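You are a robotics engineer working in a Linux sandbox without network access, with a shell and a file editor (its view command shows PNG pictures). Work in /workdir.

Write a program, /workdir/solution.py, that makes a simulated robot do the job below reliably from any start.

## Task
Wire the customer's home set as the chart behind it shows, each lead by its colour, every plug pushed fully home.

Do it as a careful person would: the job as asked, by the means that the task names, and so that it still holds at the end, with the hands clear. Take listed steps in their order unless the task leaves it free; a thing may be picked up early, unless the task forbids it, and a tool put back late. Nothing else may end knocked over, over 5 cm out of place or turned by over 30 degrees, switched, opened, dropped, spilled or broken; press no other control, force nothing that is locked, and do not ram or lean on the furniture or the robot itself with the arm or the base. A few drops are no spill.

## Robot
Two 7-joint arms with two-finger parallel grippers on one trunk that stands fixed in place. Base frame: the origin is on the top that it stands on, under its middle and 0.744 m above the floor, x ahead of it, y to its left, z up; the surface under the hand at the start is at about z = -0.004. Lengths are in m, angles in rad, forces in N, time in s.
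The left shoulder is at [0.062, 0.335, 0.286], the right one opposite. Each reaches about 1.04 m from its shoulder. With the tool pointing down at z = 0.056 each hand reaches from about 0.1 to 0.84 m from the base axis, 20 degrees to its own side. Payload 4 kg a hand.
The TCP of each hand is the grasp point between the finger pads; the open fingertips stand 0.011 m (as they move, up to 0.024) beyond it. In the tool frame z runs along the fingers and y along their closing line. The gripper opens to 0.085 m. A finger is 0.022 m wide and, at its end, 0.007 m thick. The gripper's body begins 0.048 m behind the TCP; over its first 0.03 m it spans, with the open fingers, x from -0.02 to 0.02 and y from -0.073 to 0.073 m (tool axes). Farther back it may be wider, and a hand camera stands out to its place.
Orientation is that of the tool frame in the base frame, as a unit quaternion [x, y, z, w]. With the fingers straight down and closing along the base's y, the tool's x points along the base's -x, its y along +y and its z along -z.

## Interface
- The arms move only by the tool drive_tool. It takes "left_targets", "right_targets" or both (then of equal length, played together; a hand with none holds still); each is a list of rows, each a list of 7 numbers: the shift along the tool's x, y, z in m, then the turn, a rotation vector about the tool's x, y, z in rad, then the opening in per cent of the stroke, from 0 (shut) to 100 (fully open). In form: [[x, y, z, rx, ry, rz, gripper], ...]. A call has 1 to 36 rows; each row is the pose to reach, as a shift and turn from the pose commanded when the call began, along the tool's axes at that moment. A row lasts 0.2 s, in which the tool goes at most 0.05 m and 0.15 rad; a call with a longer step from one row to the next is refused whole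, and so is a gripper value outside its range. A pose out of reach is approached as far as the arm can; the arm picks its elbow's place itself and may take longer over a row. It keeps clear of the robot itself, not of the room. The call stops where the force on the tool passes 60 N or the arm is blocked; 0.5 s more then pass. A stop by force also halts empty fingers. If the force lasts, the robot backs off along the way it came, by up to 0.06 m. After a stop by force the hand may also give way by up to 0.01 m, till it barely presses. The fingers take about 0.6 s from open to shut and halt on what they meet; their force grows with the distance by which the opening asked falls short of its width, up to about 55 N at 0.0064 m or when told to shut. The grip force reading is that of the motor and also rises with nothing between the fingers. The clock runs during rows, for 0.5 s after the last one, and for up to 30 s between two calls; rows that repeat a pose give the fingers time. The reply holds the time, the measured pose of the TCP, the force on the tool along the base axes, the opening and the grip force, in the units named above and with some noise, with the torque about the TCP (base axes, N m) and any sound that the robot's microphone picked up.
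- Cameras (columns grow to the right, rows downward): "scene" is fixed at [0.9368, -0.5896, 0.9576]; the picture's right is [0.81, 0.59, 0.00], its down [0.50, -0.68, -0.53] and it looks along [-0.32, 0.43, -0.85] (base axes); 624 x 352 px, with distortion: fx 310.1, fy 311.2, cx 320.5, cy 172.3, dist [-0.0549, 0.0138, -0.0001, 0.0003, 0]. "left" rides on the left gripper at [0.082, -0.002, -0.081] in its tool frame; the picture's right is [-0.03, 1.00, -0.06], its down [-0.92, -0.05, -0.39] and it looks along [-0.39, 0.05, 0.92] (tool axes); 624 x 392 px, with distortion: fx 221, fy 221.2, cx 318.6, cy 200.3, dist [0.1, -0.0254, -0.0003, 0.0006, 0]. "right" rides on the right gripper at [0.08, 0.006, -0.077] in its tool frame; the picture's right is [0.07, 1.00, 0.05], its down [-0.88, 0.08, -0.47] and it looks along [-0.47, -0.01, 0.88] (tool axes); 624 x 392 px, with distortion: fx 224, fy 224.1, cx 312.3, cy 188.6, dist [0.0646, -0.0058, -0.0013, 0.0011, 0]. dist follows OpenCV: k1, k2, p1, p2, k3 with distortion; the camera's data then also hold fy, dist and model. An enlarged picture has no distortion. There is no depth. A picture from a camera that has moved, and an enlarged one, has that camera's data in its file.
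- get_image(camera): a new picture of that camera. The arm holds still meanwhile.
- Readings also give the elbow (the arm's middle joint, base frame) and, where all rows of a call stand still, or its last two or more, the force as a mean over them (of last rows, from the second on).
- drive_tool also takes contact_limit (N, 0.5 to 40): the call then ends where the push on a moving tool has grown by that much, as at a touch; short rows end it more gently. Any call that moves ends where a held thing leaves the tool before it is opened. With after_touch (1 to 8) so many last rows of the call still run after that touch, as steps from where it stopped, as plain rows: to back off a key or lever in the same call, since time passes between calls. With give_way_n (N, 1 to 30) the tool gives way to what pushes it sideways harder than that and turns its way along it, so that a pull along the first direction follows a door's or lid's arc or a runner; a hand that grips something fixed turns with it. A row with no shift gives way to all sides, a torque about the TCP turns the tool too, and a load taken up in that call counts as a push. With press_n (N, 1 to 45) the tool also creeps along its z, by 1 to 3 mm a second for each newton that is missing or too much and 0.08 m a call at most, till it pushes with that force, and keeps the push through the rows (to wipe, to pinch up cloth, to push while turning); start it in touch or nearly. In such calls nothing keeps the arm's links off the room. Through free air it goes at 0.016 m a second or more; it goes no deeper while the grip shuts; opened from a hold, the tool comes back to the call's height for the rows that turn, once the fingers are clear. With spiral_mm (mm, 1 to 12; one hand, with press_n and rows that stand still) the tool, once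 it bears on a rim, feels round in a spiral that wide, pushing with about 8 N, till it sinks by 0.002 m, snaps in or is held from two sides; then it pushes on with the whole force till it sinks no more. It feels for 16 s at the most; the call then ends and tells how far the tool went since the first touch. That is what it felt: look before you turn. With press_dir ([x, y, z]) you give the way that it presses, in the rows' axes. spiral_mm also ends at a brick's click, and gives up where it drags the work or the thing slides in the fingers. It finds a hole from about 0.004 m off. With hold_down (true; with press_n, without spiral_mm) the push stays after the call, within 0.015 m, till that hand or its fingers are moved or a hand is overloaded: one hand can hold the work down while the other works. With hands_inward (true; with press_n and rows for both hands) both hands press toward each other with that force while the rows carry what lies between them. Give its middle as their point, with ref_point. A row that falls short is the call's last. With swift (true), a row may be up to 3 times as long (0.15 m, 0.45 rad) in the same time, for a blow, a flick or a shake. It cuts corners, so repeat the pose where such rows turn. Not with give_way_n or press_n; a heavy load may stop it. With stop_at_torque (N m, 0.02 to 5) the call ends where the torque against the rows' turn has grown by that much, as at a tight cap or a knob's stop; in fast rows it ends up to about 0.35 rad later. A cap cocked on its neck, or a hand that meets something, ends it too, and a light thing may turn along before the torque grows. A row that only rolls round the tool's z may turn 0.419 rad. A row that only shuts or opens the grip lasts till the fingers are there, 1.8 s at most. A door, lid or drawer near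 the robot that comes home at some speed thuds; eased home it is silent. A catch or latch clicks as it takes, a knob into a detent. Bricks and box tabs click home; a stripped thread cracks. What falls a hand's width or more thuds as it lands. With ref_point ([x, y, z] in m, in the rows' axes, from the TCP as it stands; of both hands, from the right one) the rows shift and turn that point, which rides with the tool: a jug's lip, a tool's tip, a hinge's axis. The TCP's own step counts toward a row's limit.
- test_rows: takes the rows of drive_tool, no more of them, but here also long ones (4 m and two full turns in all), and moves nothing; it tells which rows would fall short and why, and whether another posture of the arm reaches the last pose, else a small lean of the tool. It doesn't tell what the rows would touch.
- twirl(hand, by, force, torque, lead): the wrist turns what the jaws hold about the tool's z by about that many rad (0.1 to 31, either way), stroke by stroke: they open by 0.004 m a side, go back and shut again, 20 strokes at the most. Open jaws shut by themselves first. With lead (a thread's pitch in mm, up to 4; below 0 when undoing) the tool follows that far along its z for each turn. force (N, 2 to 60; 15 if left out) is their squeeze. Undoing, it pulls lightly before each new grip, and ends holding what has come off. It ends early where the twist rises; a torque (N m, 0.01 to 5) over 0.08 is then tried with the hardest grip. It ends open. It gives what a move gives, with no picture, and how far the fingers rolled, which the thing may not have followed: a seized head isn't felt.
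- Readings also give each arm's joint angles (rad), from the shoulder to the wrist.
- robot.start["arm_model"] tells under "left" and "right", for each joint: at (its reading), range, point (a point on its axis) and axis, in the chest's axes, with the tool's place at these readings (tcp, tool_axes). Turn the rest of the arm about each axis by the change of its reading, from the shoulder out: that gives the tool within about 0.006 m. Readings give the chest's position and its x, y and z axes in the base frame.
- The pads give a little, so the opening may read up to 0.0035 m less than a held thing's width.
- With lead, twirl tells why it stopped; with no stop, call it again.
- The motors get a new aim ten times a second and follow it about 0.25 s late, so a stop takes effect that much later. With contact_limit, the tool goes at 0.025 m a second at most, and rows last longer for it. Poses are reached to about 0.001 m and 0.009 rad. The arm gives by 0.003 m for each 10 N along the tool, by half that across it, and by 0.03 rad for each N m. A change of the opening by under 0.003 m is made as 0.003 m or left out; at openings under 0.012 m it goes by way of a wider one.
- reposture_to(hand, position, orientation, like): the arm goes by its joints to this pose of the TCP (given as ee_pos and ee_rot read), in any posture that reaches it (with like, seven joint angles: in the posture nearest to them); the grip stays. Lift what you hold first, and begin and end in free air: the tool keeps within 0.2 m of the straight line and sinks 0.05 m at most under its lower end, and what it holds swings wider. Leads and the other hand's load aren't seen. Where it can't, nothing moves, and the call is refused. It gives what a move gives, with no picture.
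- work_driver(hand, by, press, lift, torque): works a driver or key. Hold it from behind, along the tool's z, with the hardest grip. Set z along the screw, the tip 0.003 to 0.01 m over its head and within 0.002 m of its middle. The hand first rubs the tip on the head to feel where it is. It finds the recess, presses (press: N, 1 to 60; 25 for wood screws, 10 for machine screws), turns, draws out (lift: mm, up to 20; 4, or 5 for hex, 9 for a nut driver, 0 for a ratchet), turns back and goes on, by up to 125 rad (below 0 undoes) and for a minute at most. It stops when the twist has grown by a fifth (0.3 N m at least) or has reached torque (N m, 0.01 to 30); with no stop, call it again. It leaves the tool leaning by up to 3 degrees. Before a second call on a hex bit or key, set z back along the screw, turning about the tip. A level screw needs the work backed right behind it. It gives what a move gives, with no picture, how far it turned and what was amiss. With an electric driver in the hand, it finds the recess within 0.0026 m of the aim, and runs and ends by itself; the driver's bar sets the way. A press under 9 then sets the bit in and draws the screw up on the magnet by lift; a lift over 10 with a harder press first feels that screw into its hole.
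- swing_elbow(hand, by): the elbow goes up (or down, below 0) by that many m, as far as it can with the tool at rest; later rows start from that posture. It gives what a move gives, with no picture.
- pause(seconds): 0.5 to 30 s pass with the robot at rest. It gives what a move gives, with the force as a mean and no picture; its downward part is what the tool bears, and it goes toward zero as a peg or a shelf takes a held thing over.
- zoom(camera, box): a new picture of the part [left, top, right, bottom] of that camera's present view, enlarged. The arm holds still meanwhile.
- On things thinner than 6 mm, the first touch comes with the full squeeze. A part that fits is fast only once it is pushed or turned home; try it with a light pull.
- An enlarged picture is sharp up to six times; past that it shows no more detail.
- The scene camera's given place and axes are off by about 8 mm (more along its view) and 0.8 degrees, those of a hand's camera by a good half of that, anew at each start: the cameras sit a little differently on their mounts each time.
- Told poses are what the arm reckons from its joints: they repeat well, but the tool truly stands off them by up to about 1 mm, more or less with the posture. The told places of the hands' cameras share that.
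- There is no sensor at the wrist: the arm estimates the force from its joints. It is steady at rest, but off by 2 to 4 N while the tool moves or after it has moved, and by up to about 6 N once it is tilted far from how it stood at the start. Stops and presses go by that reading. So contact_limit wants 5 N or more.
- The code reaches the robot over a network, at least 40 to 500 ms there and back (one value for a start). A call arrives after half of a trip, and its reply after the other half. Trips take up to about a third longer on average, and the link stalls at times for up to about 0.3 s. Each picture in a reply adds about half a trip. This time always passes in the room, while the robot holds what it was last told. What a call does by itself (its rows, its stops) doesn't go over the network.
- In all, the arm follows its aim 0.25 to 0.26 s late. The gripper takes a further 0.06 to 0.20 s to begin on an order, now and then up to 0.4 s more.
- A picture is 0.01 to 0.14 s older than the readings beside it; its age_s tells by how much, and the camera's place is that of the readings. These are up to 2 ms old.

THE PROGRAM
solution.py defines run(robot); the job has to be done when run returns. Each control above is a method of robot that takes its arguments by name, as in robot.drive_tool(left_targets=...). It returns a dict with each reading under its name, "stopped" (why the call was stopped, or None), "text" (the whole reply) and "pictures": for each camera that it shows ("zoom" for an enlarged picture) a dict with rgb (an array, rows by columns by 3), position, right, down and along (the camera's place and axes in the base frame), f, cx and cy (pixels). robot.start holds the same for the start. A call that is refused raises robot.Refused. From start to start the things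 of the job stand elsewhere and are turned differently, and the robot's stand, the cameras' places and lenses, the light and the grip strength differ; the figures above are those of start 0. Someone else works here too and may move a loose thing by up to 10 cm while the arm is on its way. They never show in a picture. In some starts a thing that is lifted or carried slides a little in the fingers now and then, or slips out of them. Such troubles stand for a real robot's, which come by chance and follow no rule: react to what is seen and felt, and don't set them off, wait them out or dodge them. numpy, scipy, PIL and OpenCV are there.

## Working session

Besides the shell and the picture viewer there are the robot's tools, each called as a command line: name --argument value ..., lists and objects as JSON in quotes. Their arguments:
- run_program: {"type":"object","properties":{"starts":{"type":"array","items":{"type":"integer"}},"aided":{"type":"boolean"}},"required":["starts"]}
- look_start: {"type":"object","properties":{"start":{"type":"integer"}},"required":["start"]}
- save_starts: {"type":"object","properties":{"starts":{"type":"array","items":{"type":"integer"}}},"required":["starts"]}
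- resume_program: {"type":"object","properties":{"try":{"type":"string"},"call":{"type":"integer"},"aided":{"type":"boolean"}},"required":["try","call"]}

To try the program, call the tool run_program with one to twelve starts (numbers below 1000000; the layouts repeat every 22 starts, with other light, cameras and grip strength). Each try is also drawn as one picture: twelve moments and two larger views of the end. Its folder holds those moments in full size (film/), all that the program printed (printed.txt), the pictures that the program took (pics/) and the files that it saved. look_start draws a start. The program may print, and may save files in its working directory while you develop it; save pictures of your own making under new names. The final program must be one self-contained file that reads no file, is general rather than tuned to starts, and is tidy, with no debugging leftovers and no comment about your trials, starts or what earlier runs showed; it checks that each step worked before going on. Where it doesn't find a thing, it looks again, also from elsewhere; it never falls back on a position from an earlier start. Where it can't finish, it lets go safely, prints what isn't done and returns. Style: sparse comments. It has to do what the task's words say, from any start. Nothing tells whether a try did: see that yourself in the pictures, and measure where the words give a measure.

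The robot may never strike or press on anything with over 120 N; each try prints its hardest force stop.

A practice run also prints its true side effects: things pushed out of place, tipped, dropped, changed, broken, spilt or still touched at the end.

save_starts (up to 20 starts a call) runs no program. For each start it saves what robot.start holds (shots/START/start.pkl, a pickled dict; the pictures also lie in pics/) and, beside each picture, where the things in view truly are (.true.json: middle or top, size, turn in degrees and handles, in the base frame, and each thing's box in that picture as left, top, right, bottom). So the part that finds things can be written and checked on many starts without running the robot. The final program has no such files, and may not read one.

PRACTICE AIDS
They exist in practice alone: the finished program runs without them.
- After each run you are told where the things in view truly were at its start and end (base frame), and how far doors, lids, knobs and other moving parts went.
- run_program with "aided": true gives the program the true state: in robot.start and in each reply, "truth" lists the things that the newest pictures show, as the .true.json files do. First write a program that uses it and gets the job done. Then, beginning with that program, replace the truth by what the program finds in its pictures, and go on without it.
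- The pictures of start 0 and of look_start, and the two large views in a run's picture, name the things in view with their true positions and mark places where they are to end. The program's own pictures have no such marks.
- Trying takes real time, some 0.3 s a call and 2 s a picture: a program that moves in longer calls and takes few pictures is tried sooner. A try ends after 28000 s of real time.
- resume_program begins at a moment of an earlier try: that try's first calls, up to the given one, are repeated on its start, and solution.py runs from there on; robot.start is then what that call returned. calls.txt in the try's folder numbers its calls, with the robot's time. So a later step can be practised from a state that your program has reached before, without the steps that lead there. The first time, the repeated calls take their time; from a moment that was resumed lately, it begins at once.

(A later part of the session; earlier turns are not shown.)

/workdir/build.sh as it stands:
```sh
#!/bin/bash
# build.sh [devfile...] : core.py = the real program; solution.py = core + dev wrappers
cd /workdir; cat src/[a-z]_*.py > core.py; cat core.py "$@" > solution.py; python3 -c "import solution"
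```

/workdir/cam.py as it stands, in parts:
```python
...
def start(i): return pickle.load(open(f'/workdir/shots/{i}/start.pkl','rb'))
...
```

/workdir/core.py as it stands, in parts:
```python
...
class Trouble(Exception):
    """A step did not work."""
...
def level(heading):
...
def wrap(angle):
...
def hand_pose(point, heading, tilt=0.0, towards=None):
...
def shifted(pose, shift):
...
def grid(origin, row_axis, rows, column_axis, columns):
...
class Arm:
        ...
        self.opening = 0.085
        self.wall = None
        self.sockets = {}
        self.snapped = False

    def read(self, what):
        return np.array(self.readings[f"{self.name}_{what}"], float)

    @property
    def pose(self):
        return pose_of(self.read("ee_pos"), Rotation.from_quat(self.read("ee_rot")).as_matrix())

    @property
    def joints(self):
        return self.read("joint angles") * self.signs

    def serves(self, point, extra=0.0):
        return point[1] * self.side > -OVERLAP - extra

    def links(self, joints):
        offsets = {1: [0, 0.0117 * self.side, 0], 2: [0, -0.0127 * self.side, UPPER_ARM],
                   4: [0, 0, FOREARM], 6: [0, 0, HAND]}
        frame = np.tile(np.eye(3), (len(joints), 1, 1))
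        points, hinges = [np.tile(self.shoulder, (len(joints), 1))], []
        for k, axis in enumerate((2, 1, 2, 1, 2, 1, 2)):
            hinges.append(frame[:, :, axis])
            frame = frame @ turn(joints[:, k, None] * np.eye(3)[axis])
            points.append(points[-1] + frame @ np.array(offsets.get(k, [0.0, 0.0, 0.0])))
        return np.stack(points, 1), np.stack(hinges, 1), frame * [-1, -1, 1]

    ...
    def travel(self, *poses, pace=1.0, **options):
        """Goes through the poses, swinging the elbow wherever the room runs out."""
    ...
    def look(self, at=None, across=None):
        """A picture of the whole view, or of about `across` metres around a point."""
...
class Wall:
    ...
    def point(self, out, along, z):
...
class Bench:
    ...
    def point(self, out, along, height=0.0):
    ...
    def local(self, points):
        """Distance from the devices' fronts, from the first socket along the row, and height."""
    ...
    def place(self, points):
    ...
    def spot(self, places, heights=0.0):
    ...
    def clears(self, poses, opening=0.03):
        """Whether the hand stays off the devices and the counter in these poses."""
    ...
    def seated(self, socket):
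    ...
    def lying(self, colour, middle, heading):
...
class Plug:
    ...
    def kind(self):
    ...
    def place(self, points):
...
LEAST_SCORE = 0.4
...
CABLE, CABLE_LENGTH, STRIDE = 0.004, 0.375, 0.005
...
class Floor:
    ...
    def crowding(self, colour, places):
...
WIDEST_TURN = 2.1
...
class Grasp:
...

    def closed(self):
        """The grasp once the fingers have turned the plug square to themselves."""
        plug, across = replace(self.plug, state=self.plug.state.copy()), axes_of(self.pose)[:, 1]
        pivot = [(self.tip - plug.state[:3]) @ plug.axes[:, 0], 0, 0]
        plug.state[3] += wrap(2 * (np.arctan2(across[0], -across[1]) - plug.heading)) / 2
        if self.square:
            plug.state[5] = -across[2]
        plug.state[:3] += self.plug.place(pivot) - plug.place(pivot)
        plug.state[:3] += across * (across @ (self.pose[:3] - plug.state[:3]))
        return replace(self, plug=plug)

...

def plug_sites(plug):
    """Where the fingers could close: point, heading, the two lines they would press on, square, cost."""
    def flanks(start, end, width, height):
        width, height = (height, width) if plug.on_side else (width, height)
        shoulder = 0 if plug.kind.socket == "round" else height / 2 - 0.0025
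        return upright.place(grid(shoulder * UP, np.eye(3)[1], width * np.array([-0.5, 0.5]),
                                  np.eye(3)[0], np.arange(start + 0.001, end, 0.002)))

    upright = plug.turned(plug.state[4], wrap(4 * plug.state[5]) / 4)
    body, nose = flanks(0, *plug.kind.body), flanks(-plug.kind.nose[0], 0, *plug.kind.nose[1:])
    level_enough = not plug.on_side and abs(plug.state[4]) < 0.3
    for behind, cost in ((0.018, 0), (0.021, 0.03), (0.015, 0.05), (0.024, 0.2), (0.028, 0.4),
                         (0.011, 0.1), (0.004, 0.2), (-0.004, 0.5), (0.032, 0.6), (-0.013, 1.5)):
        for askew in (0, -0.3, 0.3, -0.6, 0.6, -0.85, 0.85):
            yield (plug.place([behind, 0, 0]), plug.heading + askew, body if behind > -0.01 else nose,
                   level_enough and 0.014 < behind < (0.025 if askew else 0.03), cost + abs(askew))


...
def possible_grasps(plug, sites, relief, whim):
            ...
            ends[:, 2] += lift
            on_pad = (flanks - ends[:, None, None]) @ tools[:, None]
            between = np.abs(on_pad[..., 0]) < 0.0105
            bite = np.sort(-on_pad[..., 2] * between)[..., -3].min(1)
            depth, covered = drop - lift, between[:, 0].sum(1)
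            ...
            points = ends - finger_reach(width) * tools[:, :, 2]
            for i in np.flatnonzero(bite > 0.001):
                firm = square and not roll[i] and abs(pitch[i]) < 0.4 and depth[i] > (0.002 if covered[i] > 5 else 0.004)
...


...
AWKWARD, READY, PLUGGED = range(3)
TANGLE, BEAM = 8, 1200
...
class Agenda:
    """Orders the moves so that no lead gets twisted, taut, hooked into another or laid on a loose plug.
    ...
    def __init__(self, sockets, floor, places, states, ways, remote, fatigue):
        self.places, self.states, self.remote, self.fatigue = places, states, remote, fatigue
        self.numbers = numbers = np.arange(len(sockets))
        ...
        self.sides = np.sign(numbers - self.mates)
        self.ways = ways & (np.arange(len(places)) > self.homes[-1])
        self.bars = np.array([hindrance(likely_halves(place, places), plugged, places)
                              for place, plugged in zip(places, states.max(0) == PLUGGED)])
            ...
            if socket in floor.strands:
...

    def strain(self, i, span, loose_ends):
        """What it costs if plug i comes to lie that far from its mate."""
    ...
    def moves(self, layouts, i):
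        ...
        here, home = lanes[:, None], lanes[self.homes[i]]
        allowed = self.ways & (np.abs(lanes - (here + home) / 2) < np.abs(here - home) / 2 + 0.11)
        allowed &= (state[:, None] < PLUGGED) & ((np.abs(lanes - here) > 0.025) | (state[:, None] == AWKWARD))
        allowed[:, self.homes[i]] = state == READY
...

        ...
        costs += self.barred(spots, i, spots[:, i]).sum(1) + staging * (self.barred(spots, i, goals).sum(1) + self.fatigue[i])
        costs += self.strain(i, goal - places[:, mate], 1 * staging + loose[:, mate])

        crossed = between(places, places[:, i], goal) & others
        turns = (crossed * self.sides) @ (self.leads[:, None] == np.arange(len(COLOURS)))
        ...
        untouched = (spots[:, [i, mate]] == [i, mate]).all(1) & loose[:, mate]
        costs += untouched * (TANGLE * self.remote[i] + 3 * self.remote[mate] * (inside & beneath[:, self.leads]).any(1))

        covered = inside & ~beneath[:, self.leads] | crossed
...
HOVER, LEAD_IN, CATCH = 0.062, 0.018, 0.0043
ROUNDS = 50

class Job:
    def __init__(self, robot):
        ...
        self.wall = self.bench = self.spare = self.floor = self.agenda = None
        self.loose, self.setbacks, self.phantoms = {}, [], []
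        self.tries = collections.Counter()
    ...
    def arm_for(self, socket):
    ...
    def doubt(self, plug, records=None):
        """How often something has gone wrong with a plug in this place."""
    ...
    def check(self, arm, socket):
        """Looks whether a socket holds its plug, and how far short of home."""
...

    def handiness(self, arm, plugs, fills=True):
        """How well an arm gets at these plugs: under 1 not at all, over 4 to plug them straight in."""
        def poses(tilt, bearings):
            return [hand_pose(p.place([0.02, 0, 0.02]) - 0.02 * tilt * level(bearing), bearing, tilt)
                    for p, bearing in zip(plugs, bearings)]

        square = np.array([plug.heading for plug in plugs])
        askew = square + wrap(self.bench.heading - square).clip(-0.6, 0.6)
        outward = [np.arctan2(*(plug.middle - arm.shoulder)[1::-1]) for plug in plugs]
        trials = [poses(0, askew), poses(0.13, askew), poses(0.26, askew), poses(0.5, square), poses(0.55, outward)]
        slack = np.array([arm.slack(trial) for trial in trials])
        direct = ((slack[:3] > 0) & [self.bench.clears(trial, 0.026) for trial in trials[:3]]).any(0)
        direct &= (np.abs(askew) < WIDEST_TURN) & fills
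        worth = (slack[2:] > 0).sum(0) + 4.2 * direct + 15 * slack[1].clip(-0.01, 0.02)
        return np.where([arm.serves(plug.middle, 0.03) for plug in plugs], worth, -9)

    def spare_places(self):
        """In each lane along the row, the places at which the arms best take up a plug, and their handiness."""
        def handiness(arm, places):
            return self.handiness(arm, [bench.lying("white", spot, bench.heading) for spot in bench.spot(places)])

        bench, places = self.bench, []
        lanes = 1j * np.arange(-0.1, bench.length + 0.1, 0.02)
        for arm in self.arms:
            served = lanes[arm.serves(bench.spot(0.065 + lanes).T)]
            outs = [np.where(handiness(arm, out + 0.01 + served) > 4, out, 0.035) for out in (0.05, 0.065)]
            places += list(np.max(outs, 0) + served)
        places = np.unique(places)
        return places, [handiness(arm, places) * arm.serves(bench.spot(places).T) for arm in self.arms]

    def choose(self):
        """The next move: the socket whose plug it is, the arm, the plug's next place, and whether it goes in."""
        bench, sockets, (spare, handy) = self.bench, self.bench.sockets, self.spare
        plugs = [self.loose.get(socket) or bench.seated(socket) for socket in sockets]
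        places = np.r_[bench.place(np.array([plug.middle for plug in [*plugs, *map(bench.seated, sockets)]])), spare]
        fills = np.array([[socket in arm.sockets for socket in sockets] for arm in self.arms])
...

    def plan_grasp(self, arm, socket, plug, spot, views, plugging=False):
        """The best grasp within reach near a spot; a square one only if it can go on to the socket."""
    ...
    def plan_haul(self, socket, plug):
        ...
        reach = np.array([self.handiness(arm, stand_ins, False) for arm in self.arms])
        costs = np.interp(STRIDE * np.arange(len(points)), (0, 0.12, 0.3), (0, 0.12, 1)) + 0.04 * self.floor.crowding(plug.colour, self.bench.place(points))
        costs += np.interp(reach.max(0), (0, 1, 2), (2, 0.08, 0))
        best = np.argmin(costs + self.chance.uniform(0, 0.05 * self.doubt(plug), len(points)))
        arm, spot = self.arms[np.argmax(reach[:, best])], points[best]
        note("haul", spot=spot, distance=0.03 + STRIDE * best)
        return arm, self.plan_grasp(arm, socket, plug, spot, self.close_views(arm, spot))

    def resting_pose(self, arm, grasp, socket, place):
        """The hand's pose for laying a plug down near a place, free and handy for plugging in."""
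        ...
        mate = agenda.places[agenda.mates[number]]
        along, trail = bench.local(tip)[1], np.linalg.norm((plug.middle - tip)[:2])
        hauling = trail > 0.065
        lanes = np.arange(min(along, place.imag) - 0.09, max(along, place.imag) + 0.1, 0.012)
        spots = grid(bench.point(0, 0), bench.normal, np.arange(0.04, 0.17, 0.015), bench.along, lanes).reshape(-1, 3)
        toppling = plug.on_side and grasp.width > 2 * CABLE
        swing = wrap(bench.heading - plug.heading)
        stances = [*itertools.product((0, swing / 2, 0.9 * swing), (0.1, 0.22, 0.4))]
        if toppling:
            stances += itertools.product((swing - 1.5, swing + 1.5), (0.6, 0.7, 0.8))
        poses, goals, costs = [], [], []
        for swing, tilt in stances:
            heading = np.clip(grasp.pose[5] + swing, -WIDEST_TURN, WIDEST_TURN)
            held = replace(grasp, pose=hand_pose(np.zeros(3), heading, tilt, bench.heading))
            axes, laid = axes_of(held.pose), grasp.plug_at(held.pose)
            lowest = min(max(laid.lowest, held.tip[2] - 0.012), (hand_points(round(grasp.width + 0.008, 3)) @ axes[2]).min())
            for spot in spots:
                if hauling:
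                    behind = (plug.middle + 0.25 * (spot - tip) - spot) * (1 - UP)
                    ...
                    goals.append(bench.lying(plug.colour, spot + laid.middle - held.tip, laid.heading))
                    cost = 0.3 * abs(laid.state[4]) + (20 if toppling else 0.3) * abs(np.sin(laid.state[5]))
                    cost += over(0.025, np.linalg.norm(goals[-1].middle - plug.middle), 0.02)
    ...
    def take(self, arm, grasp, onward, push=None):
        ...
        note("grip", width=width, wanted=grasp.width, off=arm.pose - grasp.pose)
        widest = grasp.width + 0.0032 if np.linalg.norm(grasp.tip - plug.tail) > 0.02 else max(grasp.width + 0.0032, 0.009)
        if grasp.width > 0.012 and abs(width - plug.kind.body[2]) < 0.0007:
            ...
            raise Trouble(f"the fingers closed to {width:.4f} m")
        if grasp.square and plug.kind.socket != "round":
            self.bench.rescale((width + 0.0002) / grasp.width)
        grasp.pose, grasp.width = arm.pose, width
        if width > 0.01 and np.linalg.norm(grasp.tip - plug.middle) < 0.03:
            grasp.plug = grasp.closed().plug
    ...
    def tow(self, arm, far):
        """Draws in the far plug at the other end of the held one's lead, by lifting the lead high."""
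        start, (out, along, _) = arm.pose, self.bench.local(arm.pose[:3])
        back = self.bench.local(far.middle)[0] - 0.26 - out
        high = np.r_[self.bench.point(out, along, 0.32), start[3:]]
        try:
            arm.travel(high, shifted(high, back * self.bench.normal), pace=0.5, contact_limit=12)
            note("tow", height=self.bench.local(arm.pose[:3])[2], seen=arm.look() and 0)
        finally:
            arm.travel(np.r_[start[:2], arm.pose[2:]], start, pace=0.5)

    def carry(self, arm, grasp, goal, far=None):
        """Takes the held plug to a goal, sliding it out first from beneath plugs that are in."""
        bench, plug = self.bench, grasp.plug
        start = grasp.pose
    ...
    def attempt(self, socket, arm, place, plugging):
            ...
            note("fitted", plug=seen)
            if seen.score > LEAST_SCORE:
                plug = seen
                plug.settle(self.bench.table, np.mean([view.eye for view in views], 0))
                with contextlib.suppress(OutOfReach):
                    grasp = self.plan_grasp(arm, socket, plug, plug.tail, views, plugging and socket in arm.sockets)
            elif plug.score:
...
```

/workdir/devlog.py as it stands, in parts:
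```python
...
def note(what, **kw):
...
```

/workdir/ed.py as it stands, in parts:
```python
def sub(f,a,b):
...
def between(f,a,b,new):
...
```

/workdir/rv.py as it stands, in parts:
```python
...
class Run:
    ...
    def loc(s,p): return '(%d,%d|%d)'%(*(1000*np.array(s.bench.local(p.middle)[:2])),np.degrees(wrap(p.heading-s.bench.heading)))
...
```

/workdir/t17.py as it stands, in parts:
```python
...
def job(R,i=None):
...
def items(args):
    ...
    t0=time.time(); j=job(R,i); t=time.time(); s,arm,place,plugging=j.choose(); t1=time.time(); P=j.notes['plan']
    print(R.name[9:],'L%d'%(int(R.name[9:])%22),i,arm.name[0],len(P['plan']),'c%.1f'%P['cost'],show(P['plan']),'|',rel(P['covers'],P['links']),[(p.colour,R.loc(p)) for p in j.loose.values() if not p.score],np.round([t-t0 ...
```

View /workdir/v/a.png

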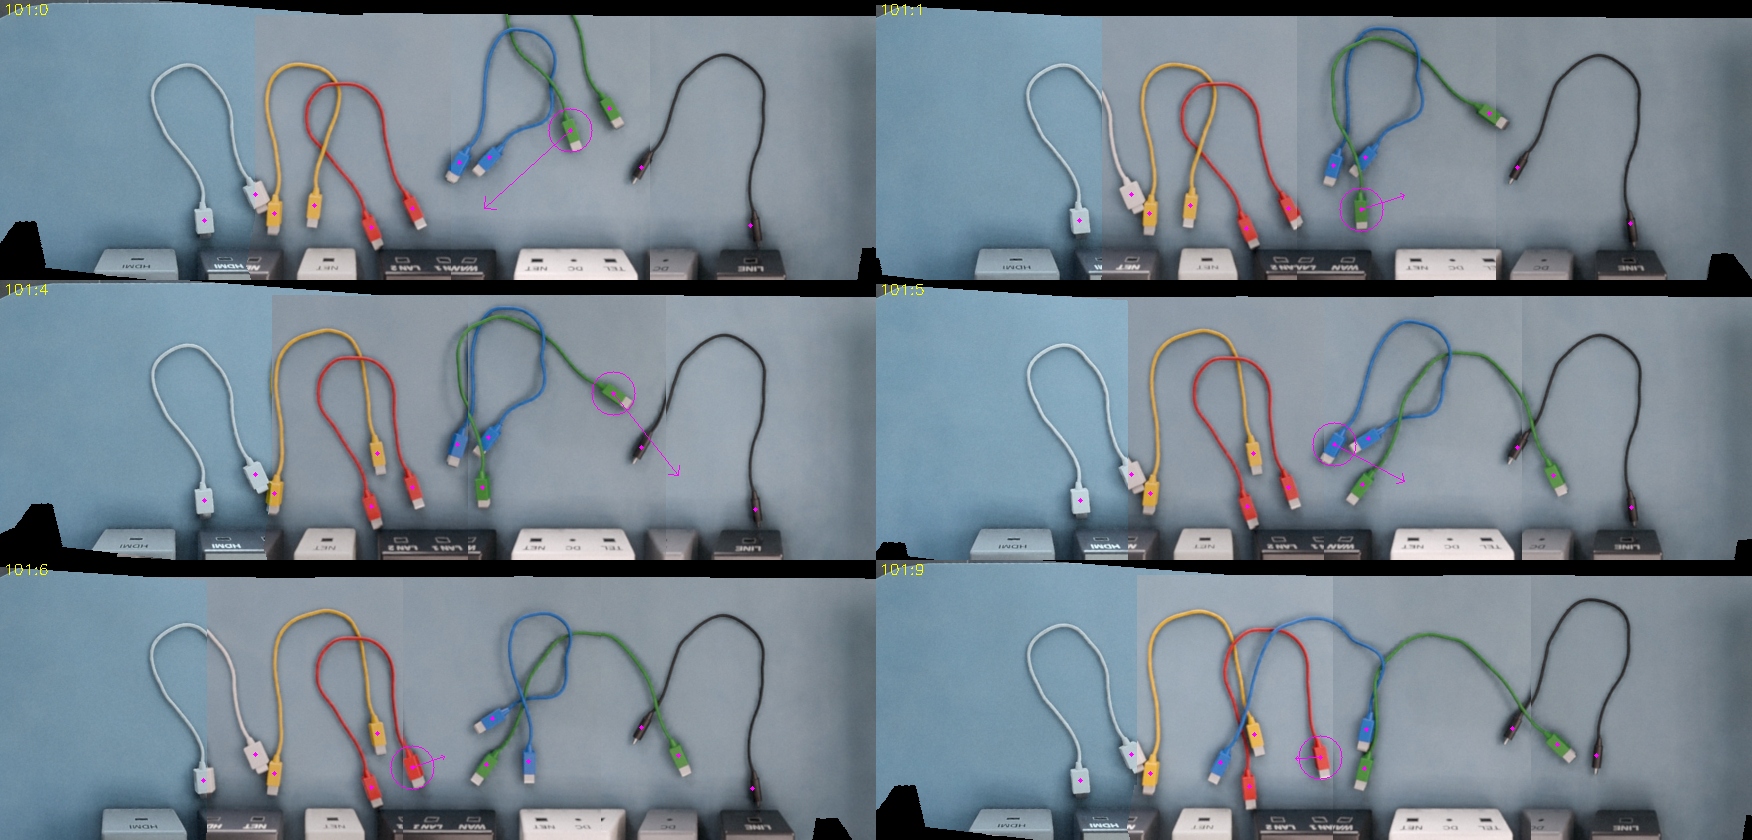

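```bash
cd /workdir && cat ed.py && cat > /tmp/e.py <<'E'
from ed import *
between('j_job','    def handiness(self, arm, plugs, fills=True):','    def choose(self):','''    def handiness(self, arm, plugs, fills=True):
        """How well an arm gets at these plugs: under 1 not at all, over 4 to plug them straight in."""
        square, outward = np.transpose([(plug.heading, arm.bearing(plug.middle)) for plug in plugs])
        askew, crosswise = square + wrap(self.bench.heading - square).clip(-0.6, 0.6), wrap(2 * (square - outward)) / 2
        trials = [hands_on(plugs, askew, tilt, askew) for tilt in (0, 0.13, 0.26)]
        for tilt, play in ((0.45, 0.3), (0.55, 0.6), (0.55, np.pi)):
            headings = outward + crosswise - crosswise.clip(-play, play)
            trials.append(hands_on(plugs, headings, tilt, headings + (outward - headings).clip(-0.25, 0.25)))
        slack = np.array([arm.slack(trial) for trial in trials])
        direct = ((slack[:3] > 0) & [self.bench.clears(trial, 0.026) for trial in trials[:3]]).any(0)
        direct &= (np.abs(askew) < WIDEST_TURN) & fills
        worth = np.dot((1, 1, 1, 0.4), slack[2:] > 0) + 4.2 * direct + 15 * slack[1].clip(-0.01, 0.02)
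        return np.where([arm.serves(plug.middle, 0.03) for plug in plugs], worth, -9)

    def spare_places(self):
        """The best places for a plug in each lane along the row, and which arm can take or lay one there."""
        def dummies(places):
            return [bench.lying("white", spot, bench.heading) for spot in bench.spot(places)]

        bench, places, takes, lays = self.bench, [], [], []
        lanes = 1j * np.arange(-0.1, bench.length + 0.1, 0.02)
        for arm in self.arms:
            served = lanes[arm.serves(bench.spot(0.065 + lanes).T)]
            outs = [np.where(self.handiness(arm, dummies(out + 0.01 + served)) > 4, out, 0.035) for out in (0.05, 0.065)]
            places += list(np.max(outs, 0) + served)
        places = np.unique(places)
        for arm in self.arms:
            served = arm.serves(bench.spot(places).T)
            nearer = dummies(places + 0.015j * arm.side)
            leaning = hands_on(nearer, [bench.heading] * len(places), 0.4, arm.bearing(bench.spot(places)))
            takes.append(served & (self.handiness(arm, dummies(places)) > 4))
            lays.append(takes[-1] | served & (arm.slack(leaning) > 0))
        return places, np.array(takes), np.array(lays)

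''')
between('j_job','        bench, sockets, (spare, handy) = self.bench','    def plan_grasp(','''        bench, sockets, (spare, takes, lays) = self.bench, self.bench.sockets, self.spare
        plugs = [self.loose.get(socket) or bench.seated(socket) for socket in sockets]
        places = np.r_[bench.place(np.array([plug.middle for plug in [*plugs, *map(bench.seated, sockets)]])), spare]
        fills = np.array([[socket in arm.sockets for socket in sockets] for arm in self.arms])
        now = np.array([self.handiness(arm, plugs, own) for arm, own in zip(self.arms, fills)])
        loose, tries, doubts = np.transpose([(socket in self.loose, self.tries[socket], self.doubt(plug))
                                             for socket, plug in zip(sockets, plugs)])
        states = np.c_[np.diag(np.where(loose, now.max(0) > 4, PLUGGED)), PLUGGED * np.eye(len(sockets), dtype=int),
                       fills.T @ takes]
        remote = (now.max(0) < np.where(doubts, 4, 1.8)) & (places.real[:len(plugs)] > 0.09)
        now = np.where(now >= np.minimum(now.max(0) - 0.2, 1.8), now, -9)
        takes, lays = (np.c_[now > -9, fills, reached] for reached in (takes, lays))
        self.agenda = Agenda(sockets, self.floor, places, states, takes.T @ lays, remote, 0.15 * tries ** 2)
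        plan = self.agenda.plan(np.minimum(0.1 * (doubts + tries) + [0.5 * (not plug.score) for plug in plugs], 0.9))
        number, goal = plan[0]
        note("plan", plan=[(n, places[g], states[n, g] == PLUGGED) for n, g in plan], cost=self.agenda.cost, covers=self.floor.covers, links=self.floor.links, remote=remote)
        worth = now[:, number] + 5 * lays[:, goal] + self.chance.uniform(0, 2 * doubts[number], 2)
        worth -= [99 * (not arm.serves(plugs[number].middle, 0.03)) for arm in self.arms]
        return sockets[number], self.arms[np.argmax(worth)], places[goal], states[number, goal] == PLUGGED

    def far_mate(self, socket):
        """The plug at the lead's other end, if that lies out of reach."""
        mate = self.agenda.mates[self.bench.sockets.index(socket)]
        return self.loose.get(self.bench.sockets[mate]) if self.agenda.remote[mate] else None

''')
sub('c_arm','''    def links(self, joints):''','''    def bearing(self, points):
        return np.arctan2(*(points - self.shoulder).T[1::-1])

    def links(self, joints):''')
sub('h_grasp','''def plug_sites(plug):''','''def hands_on(plugs, headings, tilt, leanings):
    """Rough poses of a hand that holds each of the plugs."""
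    return [hand_pose(plug.place([0.02, 0, 0.02]) - 0.02 * tilt * level(leaning), heading, tilt, leaning)
            for plug, heading, leaning in zip(plugs, headings, leanings)]


def plug_sites(plug):''')
sub('h_grasp','for i in np.flatnonzero(bite > 0.001):','for i in np.flatnonzero((bite > 0.001) & (np.abs(roll) * half < 0.0028)):')
sub('h_grasp','(0.025 if askew else 0.03), cost + abs(askew))','(0.025 if askew else 0.03) and abs(askew) < 0.7,\n                   cost + abs(askew) + 0.7 * (abs(askew) > 0.7))')
# planner
sub('i_plan','''        self.ways = ways & (np.arange(len(places)) > self.homes[-1])
''','')
sub('i_plan','self.places, self.states, self.remote, self.fatigue = places, states, remote, fatigue','self.places, self.states, self.ways, self.remote, self.fatigue = places, states, ways, remote, fatigue')
sub('i_plan','''        allowed = self.ways & (np.abs(lanes - (here + home) / 2) < np.abs(here - home) / 2 + 0.11)
''','''        allowed = np.abs(lanes - (here + home) / 2) < np.abs(here - home) / 2 + 0.11
        allowed &= (np.arange(len(lanes)) > self.homes[-1]) & self.ways.any(1)
''')
sub('i_plan','''        costs += self.strain(i, goal - places[:, mate], 1 * staging + loose[:, mate])
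''','''        costs += self.strain(i, goal - places[:, mate], 1 * staging + loose[:, mate])
        costs += TANGLE * (staging & ~self.ways[spots[:, i], goals])
''')
sub('i_plan','''        costs += untouched * (TANGLE * self.remote[i] + 3 * self.remote[mate] * (inside & beneath[:, self.leads]).any(1))
''','''        towing = 3 * (inside & beneath[:, self.leads]).any(1) + 2 * ~staging
        costs += untouched * (TANGLE * self.remote[i] + towing * self.remote[mate])
''')
# tow
between('j_job','        start, (out, along, _) = arm.pose, self.bench.local(arm.pose[:3])','    def carry(','''        start, (out, along, _) = arm.pose, self.bench.local(arm.pose[:3])
        far_out, far_along, _ = self.bench.local(far.middle)
        back = np.clip(far_out - np.sqrt(max(0.3 ** 2 - (far_along - along) ** 2, 0)), -0.125, 0) - out
        high = np.r_[self.bench.point(out, along, 0.32), start[3:]]
        try:
            with contextlib.suppress(OutOfReach):
                arm.travel(high, shifted(high, back * self.bench.normal), pace=0.5, contact_limit=12)
            note("tow", height=self.bench.local(arm.pose[:3])[2], seen=arm.look() and 0)
        finally:
            arm.travel(np.r_[start[:2], arm.pose[2:]], start, pace=0.5)

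''')
# haul
between('j_job','        costs = np.interp(STRIDE * np.arange(len(points))','        arm, spot = self.arms','''        costs = np.interp(STRIDE * np.arange(len(points)), (0, 0.12, 0.3), (0, 0.12, 1))
        costs += 0.04 * self.floor.crowding(plug.colour, self.bench.place(points))
        costs += np.interp(reach.max(0), (0, 0.5, 1.2, 2.2), (2, 1.2, 0.2, 0))
        best = np.argmin(costs + [0.3 * self.doubt(stand_in, self.hauls) for stand_in in stand_ins])
        self.hauls.append(stand_ins[best])
''')
sub('j_job','self.loose, self.setbacks, self.phantoms = {}, [], []','self.loose, self.setbacks, self.phantoms, self.hauls = {}, [], [], []')
# resting pose
between('j_job','        along, trail = bench.local(tip)[1]','            axes, laid = axes_of','''        along, trail = bench.local(tip)[1], np.linalg.norm((plug.middle - tip)[:2])
        hauling = trail > 0.065
        if hauling:
            trail = max(trail, STRIDE * np.linalg.norm(self.floor.strands[socket] - tip, axis=1).argmin() - 0.03)
        lanes = np.arange(min(along, place.imag) - 0.12, max(along, place.imag) + 0.13, 0.01)
        spots = grid(bench.point(0, 0), bench.normal, np.arange(0.04, 0.17, 0.015), bench.along, lanes).reshape(-1, 3)
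        toppling = plug.on_side and grasp.width > 2 * CABLE
        swing = wrap(bench.heading - plug.heading)
        stances = [*itertools.product((0, swing / 2, 0.9 * swing), (0.1, 0.22, 0.4), [bench.heading]),
                   *itertools.product([0.9 * swing], (0.3, 0.37, 0.42), [arm.bearing(bench.spot(place))])]
        if toppling:
            stances += itertools.product((swing - 1.5, swing + 1.5), (0.6, 0.7, 0.8), [bench.heading])
        poses, goals, costs = [], [], []
        for swing, *lean in stances:
            heading = np.clip(grasp.pose[5] + swing, -WIDEST_TURN, WIDEST_TURN)
            held = replace(grasp, pose=hand_pose(np.zeros(3), heading, *lean))
''')
sub('j_job','(20 if toppling else 0.3) * abs(np.sin(laid.state[5]))','(20 if toppling else 0.8) * abs(np.sin(laid.state[5]))')
# diagonal hold
between('j_job','        widest = grasp.width + 0.0032 if','        if grasp.square and plug.kind.socket','''        widest = max(grasp.width + 0.0032, 0.009 * (np.linalg.norm(grasp.tip - plug.tail) < 0.02))
        if abs(np.sin(2 * plug.state[5])) > 0.5:
            widest = max(widest, np.hypot(*plug.kind.body[1:]))
        if abs(np.sin(grasp.pose[5] - plug.heading)) > 0.5 and grasp.width > 2 * CABLE:
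            widest = np.hypot(*plug.kind.body[:2]) + 0.002
        if not 0.0008 < width < widest:
            raise Trouble(f"the fingers closed to {width:.4f} m")
        if grasp.width > 0.012 and abs(width - plug.kind.body[2]) < 0.0007:
            plug.state[5] = np.pi / 2
        grasp.square = grasp.square and not plug.on_side and abs(width + 0.0002 - grasp.width) < 0.0013
''')
sub('j_job','if width > 0.01 and np.linalg.norm(grasp.tip - plug.middle) < 0.03:','if 0.01 < width < 0.024 and np.linalg.norm(grasp.tip - plug.middle) < 0.03:')
sub('j_job','''            if seen.score > LEAST_SCORE:
                plug = seen
''','''            if seen.score > LEAST_SCORE:
                if np.linalg.norm(seen.middle - self.bench.seated(socket).middle) < 0.008:
                    return self.check(self.arm_for(socket), socket)
                plug = seen
''')
E
PYTHONPATH=. python /tmp/e.py && ./build.sh devlog.py && sed -i "s/rel(P\['covers'\],P\['links'\]),\[/rel(P['covers'],P['links']),'REM',np.flatnonzero(P['remote']),[/" t17.py && python t17.py 024:101:0,24,34,49 024:103:0,2,3,7,14
```

```text
def sub(f,a,b):
    f='src/'+f+'.py'; s=open(f).read(); assert s.count(a)==1,(f,a,s.count(a)); open(f,'w').write(s.replace(a,b))
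def between(f,a,b,new):
    f='src/'+f+'.py'; s=open(f).read(); assert s.count(a)==1,(f,a,s.count(a)); i=s.index(a); j=s.index(b,i) if b else len(s); open(f,'w').write(s[:i]+new+s[j:])
101 L13 0 r 25 c47.5 2>32 6>44 0>20 8 4>36 1>8 7>40 11>72 2>26 0 3 2 4 10>62 11 10 9 7>32 5>36 6>40 7>44 5 6 7 1 | gre#2blu red#-2yel REM [] [] [10.  9.]
101 L13 24 r 15 c19.7 2 4 7>32 11>72 10 11 5>38 6>42 9 7>46 5 6 7 0 3 | bla<gre blu>red blu>yel red>yel yel<whi REM [] [] [10.  3.]
101 L13 34 r 8 c12.3 6 7 11>72 10>62 11 5 10 9 | bla<gre blu>yel blu>whi REM [] [] [8. 1.]
101 L13 49 r 4 c13.7 11>72 10 11 9 | bla<gre blu>yel REM [] [] [4. 0.]
103 L15 0 l 24 c39.6 10>60 0>2 4>34 5>40 11>72 8>44 2 6>48 9>56 4>28 5 7>38 3 1 10 9 0 6>52 8>48 7 6 8 11 4 | bla#-2gre gre>blu yel#-2whi REM [ 5  9 11] [] [11. 11.]
103 L15 2 r 20 c28.3 4>34 5>40 6>48 9>56 10>64 9 11>72 6>44 8 2 4>28 5 6 7 3 11 1 4 10 0 | bla>gre gre>blu yel>whi REM [ 5  9 11] [] [10.  8.]
103 L15 3 r 20 c28.2 4>34 5>40 6>48 9>56 10>64 9 11>72 6>44 8 4>28 5 6 7 3 2 11 4 1 10 0 | bla>gre gre>blu yel>whi REM [ 5  9 11] [] [10.  8.]
103 L15 7 r 22 c28.0 4>34 5>44 6>48 9>56 10>64 11>72 7>30 3 2 4 1 0 7>34 5>30 9 6>44 8 6 7 10 11 5 | bla>gre gre>blu blu<red yel>whi REM [ 5  9 11] [] [11.  8.]
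103 L15 14 r 23 c30.2 6>54 4>34 5>44 6>48 9>56 10>64 9 11>72 7>30 3 2 1 4 0 7>34 5>30 6>44 8 6 7 5 11 10 | bla>gre gre>blu blu<red red<yel yel>whi REM [ 5  9 11] [] [10.  8.]
```

```bash
cd /workdir && cat > /tmp/e.py <<'E'
from ed import *
between('j_job','        widest = max(grasp.width + 0.0032, 0.009','        if not 0.0008 < width < widest:','')
sub('j_job','if not 0.0008 < width < widest:','if not 0.0008 < width < grasp.widest:')
sub('h_grasp','''    def closed(self):''','''    @property
    def widest(self):
        """The most that the fingers may stay open by with nothing else between them."""
        plug, (length, width, height) = self.plug, self.plug.kind.body
        if np.isclose(self.width, CABLE):
            return 0.009 if np.linalg.norm(self.tip - plug.tail) < 0.02 else 0.0048
        if abs(np.sin(self.pose[5] - plug.heading)) > 0.5:
            return np.hypot(length, width) + 0.002
        return np.hypot(width, height) if abs(np.sin(2 * plug.state[5])) > 0.5 else width + 0.0018

    def closed(self):''')
sub('j_job','ROUNDS = 50','ROUNDS = 60')
E
PYTHONPATH=. python /tmp/e.py && ./build.sh devlog.py && cat > t63.py <<'E'
# widths accepted before vs. now
from t17 import *
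import glob
for n in [x[5:] for a in sys.argv[1:] for x in sorted(glob.glob('runs/%s_*'%a))]:
    R=Run(n)
    for i,a in enumerate(R.att):
        if 'grasp' in a and 'grip' in a:
            g=a['grasp']['grasp']; w=a['grip']['width']; was='closed' not in a.get('trouble',{}).get('why',''); now=0.0008<w<g.widest
            if was!=now: print(n,i,g.plug.colour,'was',was,'w%.1f wanted %.1f widest %.1f tail%.0f'%(1000*w,1000*g.width,1000*g.widest,1000*np.linalg.norm(g.tip-g.plug.tail)))
E
python t63.py 020 021 024; cat > t64.py <<'E'
# offline: plan grasp + resting pose on logged close views
from t17 import *
for R,i in items(sys.argv[1:-1]):
    j=job(R,i); j.choose(); a=R.att[i]; b=R.bench; s=b.sockets[a['attempt']['socket']]; arm=[x for x in j.arms if x.name==a['attempt']['arm']][0]
    g=a['grasp']['grasp']; g.plug=g.closed().plug; t=time.time(); p=j.resting_pose(arm,g,s,complex(sys.argv[-1]))
    print(R.loc(j.notes['goal']['goal']),p,arm.slack([p]),time.time()-t,[j.handiness(x,[j.notes['goal']['goal']]) for x in j.arms])
E
python t64.py 024:101:47,40 0.035+0.72j
```

```text
020_start44 31 yellow was True w5.9 wanted 4.0 widest 4.8 tail62
021_start67 5 red was False w7.3 wanted 4.0 widest 9.0 tail9
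021_start68 9 red was False w7.7 wanted 4.0 widest 9.0 tail9
021_start68 15 red was False w7.7 wanted 4.0 widest 9.0 tail9
021_start68 26 red was False w7.7 wanted 4.0 widest 9.0 tail8
021_start76 25 yellow was False w19.2 wanted 14.6 widest 19.4 tail17
021_start76 26 yellow was False w18.7 wanted 14.6 widest 19.4 tail20
021_start76 31 yellow was False w18.7 wanted 12.8 widest 19.4 tail16
021_start76 32 yellow was False w18.7 wanted 12.8 widest 19.4 tail19
021_start76 37 yellow was False w19.2 wanted 14.6 widest 32.7 tail18
024_start103 13 red was False w27.7 wanted 14.6 widest 32.7 tail35
024_start103 14 yellow was False w27.7 wanted 14.6 widest 32.7 tail15
024_start103 15 yellow was False w27.2 wanted 14.6 widest 32.7 tail12
024_start109 1 green was False w28.1 wanted 14.6 widest 32.7 tail13
024_start109 2 green was False w28.1 wanted 14.6 widest 32.7 tail13
024_start95 21 white was False w30.5 wanted 20.2 widest 35.7 tail18
(34,720|6) [ 0.713  0.034  0.031  0.205 -0.366 -0.156] [0.004] 0.8030276298522949 [array([5.05]), array([1.25])]
(40,721|1) [ 0.713  0.034  0.031  0.205 -0.366 -0.205] [0.004] 0.7773921489715576 [array([5.05]), array([-0.15])]
```

```bash
cd /workdir && ./build.sh devlog.py && grep -n "^ROUNDS" solution.py && rm -rf v/src_025 && cp -r src v/src_025 && ls runs | tail -3
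```

```text
1472:ROUNDS = 60
024_start95
024_start96
024_start98
```

run_program --starts '[122,123,125,128,129,131]'

```text
start 122: the program ran to its end; ended at 1895 s after 902 calls; force stops 0; side effects: none; picture: runs/025_start122/film.png
truly, at the start (base frame, m): green lead middle [0.79, -0.54, -0.003]; green plug middle [0.687, -0.474, 0.001], turned 50.0 degrees; green plug middle [0.733, -0.452, 0.001], turned 45.0 degrees; black lead middle [0.65, -0.742, -0.003]; black plug middle [0.538, -0.742, 0.0], turned 61.0 degrees; black plug middle [0.577, -0.627, 0.0], turned 43.0 degrees; red lead middle [0.807, -0.241, -0.003]; red plug middle [0.698, -0.299, 0.001], turned 103.0 degrees; red plug middle [0.706, -0.242, 0.001], turned 116.0 degrees; yellow lead middle [0.858, -0.131, -0.003]; yellow plug middle [0.791, -0.123, 0.001], turned 53.0 degrees; yellow plug middle [0.739, -0.044, 0.001], turned 61.0 degrees; blue lead middle [0.724, -0.405, -0.003]; blue plug middle [0.609, -0.434, 0.001], turned 65.0 degrees; blue plug middle [0.632, -0.383, 0.001], turned 65.0 degrees; white lead middle [0.857, -0.021, -0.003]
truly, at the end (base frame, m): green lead middle [0.665, -0.583, 0.01]; green plug middle [0.545, -0.648, 0.027], turned 79.0 degrees; green plug middle [0.578, -0.478, 0.028], turned 79.0 degrees; black lead middle [0.682, -0.519, 0.011]; black plug middle [0.564, -0.556, 0.027], turned 79.0 degrees; black plug middle [0.587, -0.439, 0.027], turned 79.0 degrees; red lead middle [0.707, -0.383, 0.01]; red plug middle [0.593, -0.398, 0.027], turned 79.0 degrees; red plug middle [0.607, -0.325, 0.027], turned 79.0 degrees; yellow lead middle [0.734, -0.199, 0.011]; yellow plug middle [0.616, -0.279, 0.027],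 turned 79.0 degrees; yellow plug middle [0.656, -0.072, 0.027], turned 79.0 degrees; blue lead middle [0.736, -0.174, 0.01]; blue plug middle [0.625, -0.233, 0.027], turned 79.0 degrees; blue plug middle [0.64, -0.153, 0.027], turned 79.0 degrees; white lead middle [0.784, 0.007, 0.01]

start 123: the program ran to its end; ended at 2317 s after 1020 calls; force stops 0; side effects: none; picture: runs/025_start123/film.png
truly, at the start (base frame, m): green lead middle [0.817, -0.48, 0.004]; green plug middle [0.718, -0.53, 0.006], turned 106.0 degrees; green plug middle [0.703, -0.478, 0.007], turned 96.0 degrees; black lead middle [0.682, -0.66, 0.002]; black plug middle [0.538, -0.667, 0.006], turned 85.0 degrees; black plug middle [0.642, -0.551, 0.006], turned 47.0 degrees; red lead middle [0.758, -0.222, 0.003]; red plug middle [0.656, -0.272, 0.006], turned 102.0 degrees; red plug middle [0.645, -0.218, 0.006], turned 100.0 degrees; yellow lead middle [0.792, -0.164, 0.003]; yellow plug middle [0.686, -0.157, 0.007], turned 70.0 degrees; yellow plug middle [0.689, -0.108, 0.006], turned 74.0 degrees; blue lead middle [0.772, -0.425, 0.006]; blue plug middle [0.694, -0.374, 0.006], turned 33.0 degrees; blue plug middle [0.696, -0.338, 0.006], turned 49.0 degrees; white lead middle [0.818, -0.045, 0.002]
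truly, at the end (base frame, m): green lead middle [0.649, -0.596, 0.017]; green plug middle [0.526, -0.657, 0.033], turned 77.0 degrees; green plug middle [0.567, -0.488, 0.033], turned 76.0 degrees; black lead middle [0.669, -0.529, 0.015]; black plug middle [0.55, -0.566, 0.033], turned 77.0 degrees; black plug middle [0.578, -0.449, 0.033], turned 76.0 degrees; red lead middle [0.7, -0.398, 0.015]; red plug middle [0.586, -0.409, 0.033], turned 77.0 degrees; red plug middle [0.603, -0.336, 0.033], turned 77.0 degrees; yellow lead middle [0.736, -0.212, 0.014]; yellow plug middle [0.614, -0.291, 0.033], turned 77.0 degrees; yellow plug middle [0.663, -0.086, 0.033], turned 76.0 degrees; blue lead middle [0.738, -0.231, 0.017]; blue plug middle [0.625, -0.246, 0.033], turned 77.0 degrees; blue plug middle [0.644, -0.167, 0.033], turned 76.0 degrees; white lead middle [0.794, -0.014, 0.016]

start 125: the program ran to its end; ended at 1961 s after 936 calls; force stops 0; side effects: none; picture: runs/025_start125/film.png
truly, at the start (base frame, m): green lead middle [0.773, -0.524, -0.006]; green plug middle [0.664, -0.461, -0.004], turned 52.0 degrees; green plug middle [0.726, -0.433, -0.003], turned 48.0 degrees; black lead middle [0.707, -0.598, -0.005]; black plug middle [0.587, -0.656, -0.004], turned 110.0 degrees; black plug middle [0.615, -0.568, -0.004], turned 110.0 degrees; red lead middle [0.775, -0.303, -0.008]; red plug middle [0.68, -0.222, -0.004], turned 18.0 degrees; red plug middle [0.802, -0.175, -0.004], turned 6.0 degrees; yellow lead middle [0.853, -0.117, -0.006]; yellow plug middle [0.743, -0.072, -0.004], turned 56.0 degrees; yellow plug middle [0.784, -0.037, -0.004], turned 58.0 degrees; blue lead middle [0.742, -0.411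, -0.008]; blue plug middle [0.63, -0.397, -0.004], turned 69.0 degrees; blue plug middle [0.65, -0.345, -0.004], turned 69.0 degrees; white lead middle [0.88, -0.033, -0.007]
truly, at the end (base frame, m): green lead middle [0.68, -0.555, 0.006]; green plug middle [0.562, -0.624, 0.023], turned 81.0 degrees; green plug middle [0.591, -0.453, 0.023], turned 80.0 degrees; black lead middle [0.694, -0.493, 0.007]; black plug middle [0.579, -0.532, 0.023], turned 81.0 degrees; black plug middle [0.599, -0.413, 0.023], turned 81.0 degrees; red lead middle [0.718, -0.352, 0.006]; red plug middle [0.604, -0.373, 0.023], turned 81.0 degrees; red plug middle [0.616, -0.299, 0.023], turned 81.0 degrees; yellow lead middle [0.741, -0.165, 0.009]; yellow plug middle [0.624, -0.253, 0.023], turned 81.0 degrees; yellow plug middle [0.658, -0.045, 0.023], turned 80.0 degrees; blue lead middle [0.743, -0.193, 0.005]; blue plug middle [0.631, -0.207, 0.023], turned 81.0 degrees; blue plug middle [0.644, -0.127, 0.023], turned 81.0 degrees; white lead middle [0.783, 0.039, 0.006]

start 128: the program ran to its end; ended at 2100 s after 997 calls; force stops 0; side effects: none; picture: runs/025_start128/film.png
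truly, at the start (base frame, m): green lead middle [0.895, -0.245, -0.005]; green plug middle [0.79, -0.292, -0.002], turned 103.0 degrees; green plug middle [0.794, -0.228, 0.0], turned 101.0 degrees; black lead middle [0.795, -0.345, -0.006]; black plug middle [0.682, -0.348, -0.002], turned 77.0 degrees; black plug middle [0.694, -0.293, -0.002], turned 77.0 degrees; red lead middle [0.774, -0.124, -0.006]; red plug middle [0.682, -0.087, -0.002], turned 51.0 degrees; red plug middle [0.685, -0.052, -0.002], turned 70.0 degrees; yellow lead middle [0.811, 0.108, -0.006]; yellow plug middle [0.688, 0.167, -0.002], turned 57.0 degrees; yellow plug middle [0.757, 0.17, -0.002], turned 71.0 degrees; blue lead middle [0.773, -0.159, -0.004]; blue plug middle [0.701, -0.24, -0.002], turned 149.0 degrees; blue plug middle [0.66, -0.188, -0.002], turned 126.0 degrees; white lead middle [0.787, 0.276, -0.006]
truly, at the end (base frame, m): green lead middle [0.715, -0.371, 0.01]; green plug middle [0.609, -0.451, 0.025], turned 86.0 degrees; green plug middle [0.622, -0.279, 0.025], turned 85.0 degrees; black lead middle [0.729, -0.31, 0.008]; black plug middle [0.617, -0.357, 0.025], turned 86.0 degrees; black plug middle [0.626, -0.237, 0.025], turned 86.0 degrees; red lead middle [0.736, -0.178, 0.008]; red plug middle [0.627, -0.196, 0.025], turned 86.0 degrees; red plug middle [0.633, -0.123, 0.025], turned 86.0 degrees; yellow lead middle [0.745, 0.021, 0.011]; yellow plug middle [0.636, -0.075, 0.025], turned 86.0 degrees; yellow plug middle [0.652, 0.134, 0.025], turned 84.0 degrees; blue lead middle [0.75, -0.006, 0.007]; blue plug middle [0.64, -0.029, 0.025], turned 86.0 degrees; blue plug middle [0.645, 0.052, 0.025], turned 86.0 degrees; white lead middle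 [0.769, 0.222, 0.008]

start 129: the program ran to its end; ended at 1774 s after 778 calls; force stops 0; side effects: none; picture: runs/025_start129/film.png
truly, at the start (base frame, m): green lead middle [0.804, -0.403, 0.0]; green plug middle [0.677, -0.433, 0.003], turned 82.0 degrees; green plug middle [0.721, -0.314, 0.003], turned 78.0 degrees; black lead middle [0.739, -0.508, 0.001]; black plug middle [0.617, -0.579, 0.003], turned 113.0 degrees; black plug middle [0.649, -0.463, 0.003], turned 104.0 degrees; red lead middle [0.841, -0.051, 0.001]; red plug middle [0.741, -0.098, 0.004], turned 101.0 degrees; red plug middle [0.727, -0.046, 0.003], turned 100.0 degrees; yellow lead middle [0.768, 0.124, 0.0]; yellow plug middle [0.663, 0.084, 0.003], turned 134.0 degrees; yellow plug middle [0.695, 0.067, 0.004], turned 97.0 degrees; blue lead middle [0.827, -0.143, 0.001]; blue plug middle [0.73, -0.209, 0.003], turned 108.0 degrees; blue plug middle [0.716, -0.151, 0.003], turned 109.0 degrees; white lead middle [0.824, 0.164, 0.001]
truly, at the end (base frame, m): green lead middle [0.678, -0.459, 0.013]; green plug middle [0.562, -0.524, 0.03], turned 82.0 degrees; green plug middle [0.588, -0.352, 0.03], turned 81.0 degrees; black lead middle [0.693, -0.39, 0.014]; black plug middle [0.578, -0.431, 0.03], turned 82.0 degrees; black plug middle [0.596, -0.313, 0.03], turned 81.0 degrees; red lead middle [0.701, -0.208, 0.013]; red plug middle [0.6, -0.272, 0.03], turned 82.0 degrees; red plug middle [0.612, -0.198, 0.03], turned 83.0 degrees; yellow lead middle [0.704, -0.052, 0.022]; yellow plug middle [0.65, 0.056, 0.03], turned 81.0 degrees; yellow plug middle [0.619, -0.152, 0.03], turned 82.0 degrees; blue lead middle [0.738, -0.089,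 0.014]; blue plug middle [0.626, -0.106, 0.03], turned 81.0 degrees; blue plug middle [0.638, -0.026, 0.03], turned 81.0 degrees; white lead middle [0.776, 0.146, 0.011]

start 131: the program ran to its end; ended at 1820 s after 847 calls; force stops 0; side effects: none; picture: runs/025_start131/film.png
truly, at the start (base frame, m): green lead middle [0.779, -0.418, -0.006]; green plug middle [0.755, -0.545, -0.002], turned 156.0 degrees; green plug middle [0.641, -0.419, -0.002], turned 101.0 degrees; black lead middle [0.669, -0.637, -0.006]; black plug middle [0.558, -0.572, -0.002], turned 53.0 degrees; black plug middle [0.605, -0.58, -0.002], turned 75.0 degrees; red lead middle [0.858, -0.276, -0.005]; red plug middle [0.72, -0.299, -0.002], turned 93.0 degrees; red plug middle [0.783, -0.233, -0.001], turned 97.0 degrees; yellow lead middle [0.784, -0.121, -0.006]; yellow plug middle [0.668, -0.045, -0.002], turned 45.0 degrees; yellow plug middle [0.774, -0.02, -0.002], turned 34.0 degrees; blue lead middle [0.767, -0.23, -0.006]; blue plug middle [0.655, -0.253, -0.002], turned 87.0 degrees; blue plug middle [0.658, -0.197, -0.002], turned 87.0 degrees; white lead middle [0.819, 0.182, -0.006]
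truly, at the end (base frame, m): green lead middle [0.657, -0.554, 0.008]; green plug middle [0.537, -0.619, 0.025], turned 79.0 degrees; green plug middle [0.571, -0.45, 0.025], turned 78.0 degrees; black lead middle [0.675, -0.492, 0.009]; black plug middle [0.557, -0.527, 0.025], turned 79.0 degrees; black plug middle [0.581, -0.41, 0.025], turned 79.0 degrees; red lead middle [0.7, -0.356, 0.007]; red plug middle [0.587, -0.369, 0.025], turned 79.0 degrees; red plug middle [0.601, -0.297, 0.025], turned 79.0 degrees; yellow lead middle [0.731, -0.165, 0.011]; yellow plug middle [0.61, -0.25, 0.025], turned 79.0 degrees; yellow plug middle [0.651, -0.044, 0.025], turned 78.0 degrees; blue lead middle [0.733, -0.192, 0.007]; blue plug middle [0.62, -0.204, 0.025], turned 79.0 degrees; blue plug middle [0.635, -0.125, 0.025], turned 79.0 degrees; white lead middle [0.779, 0.034, 0.008]
```

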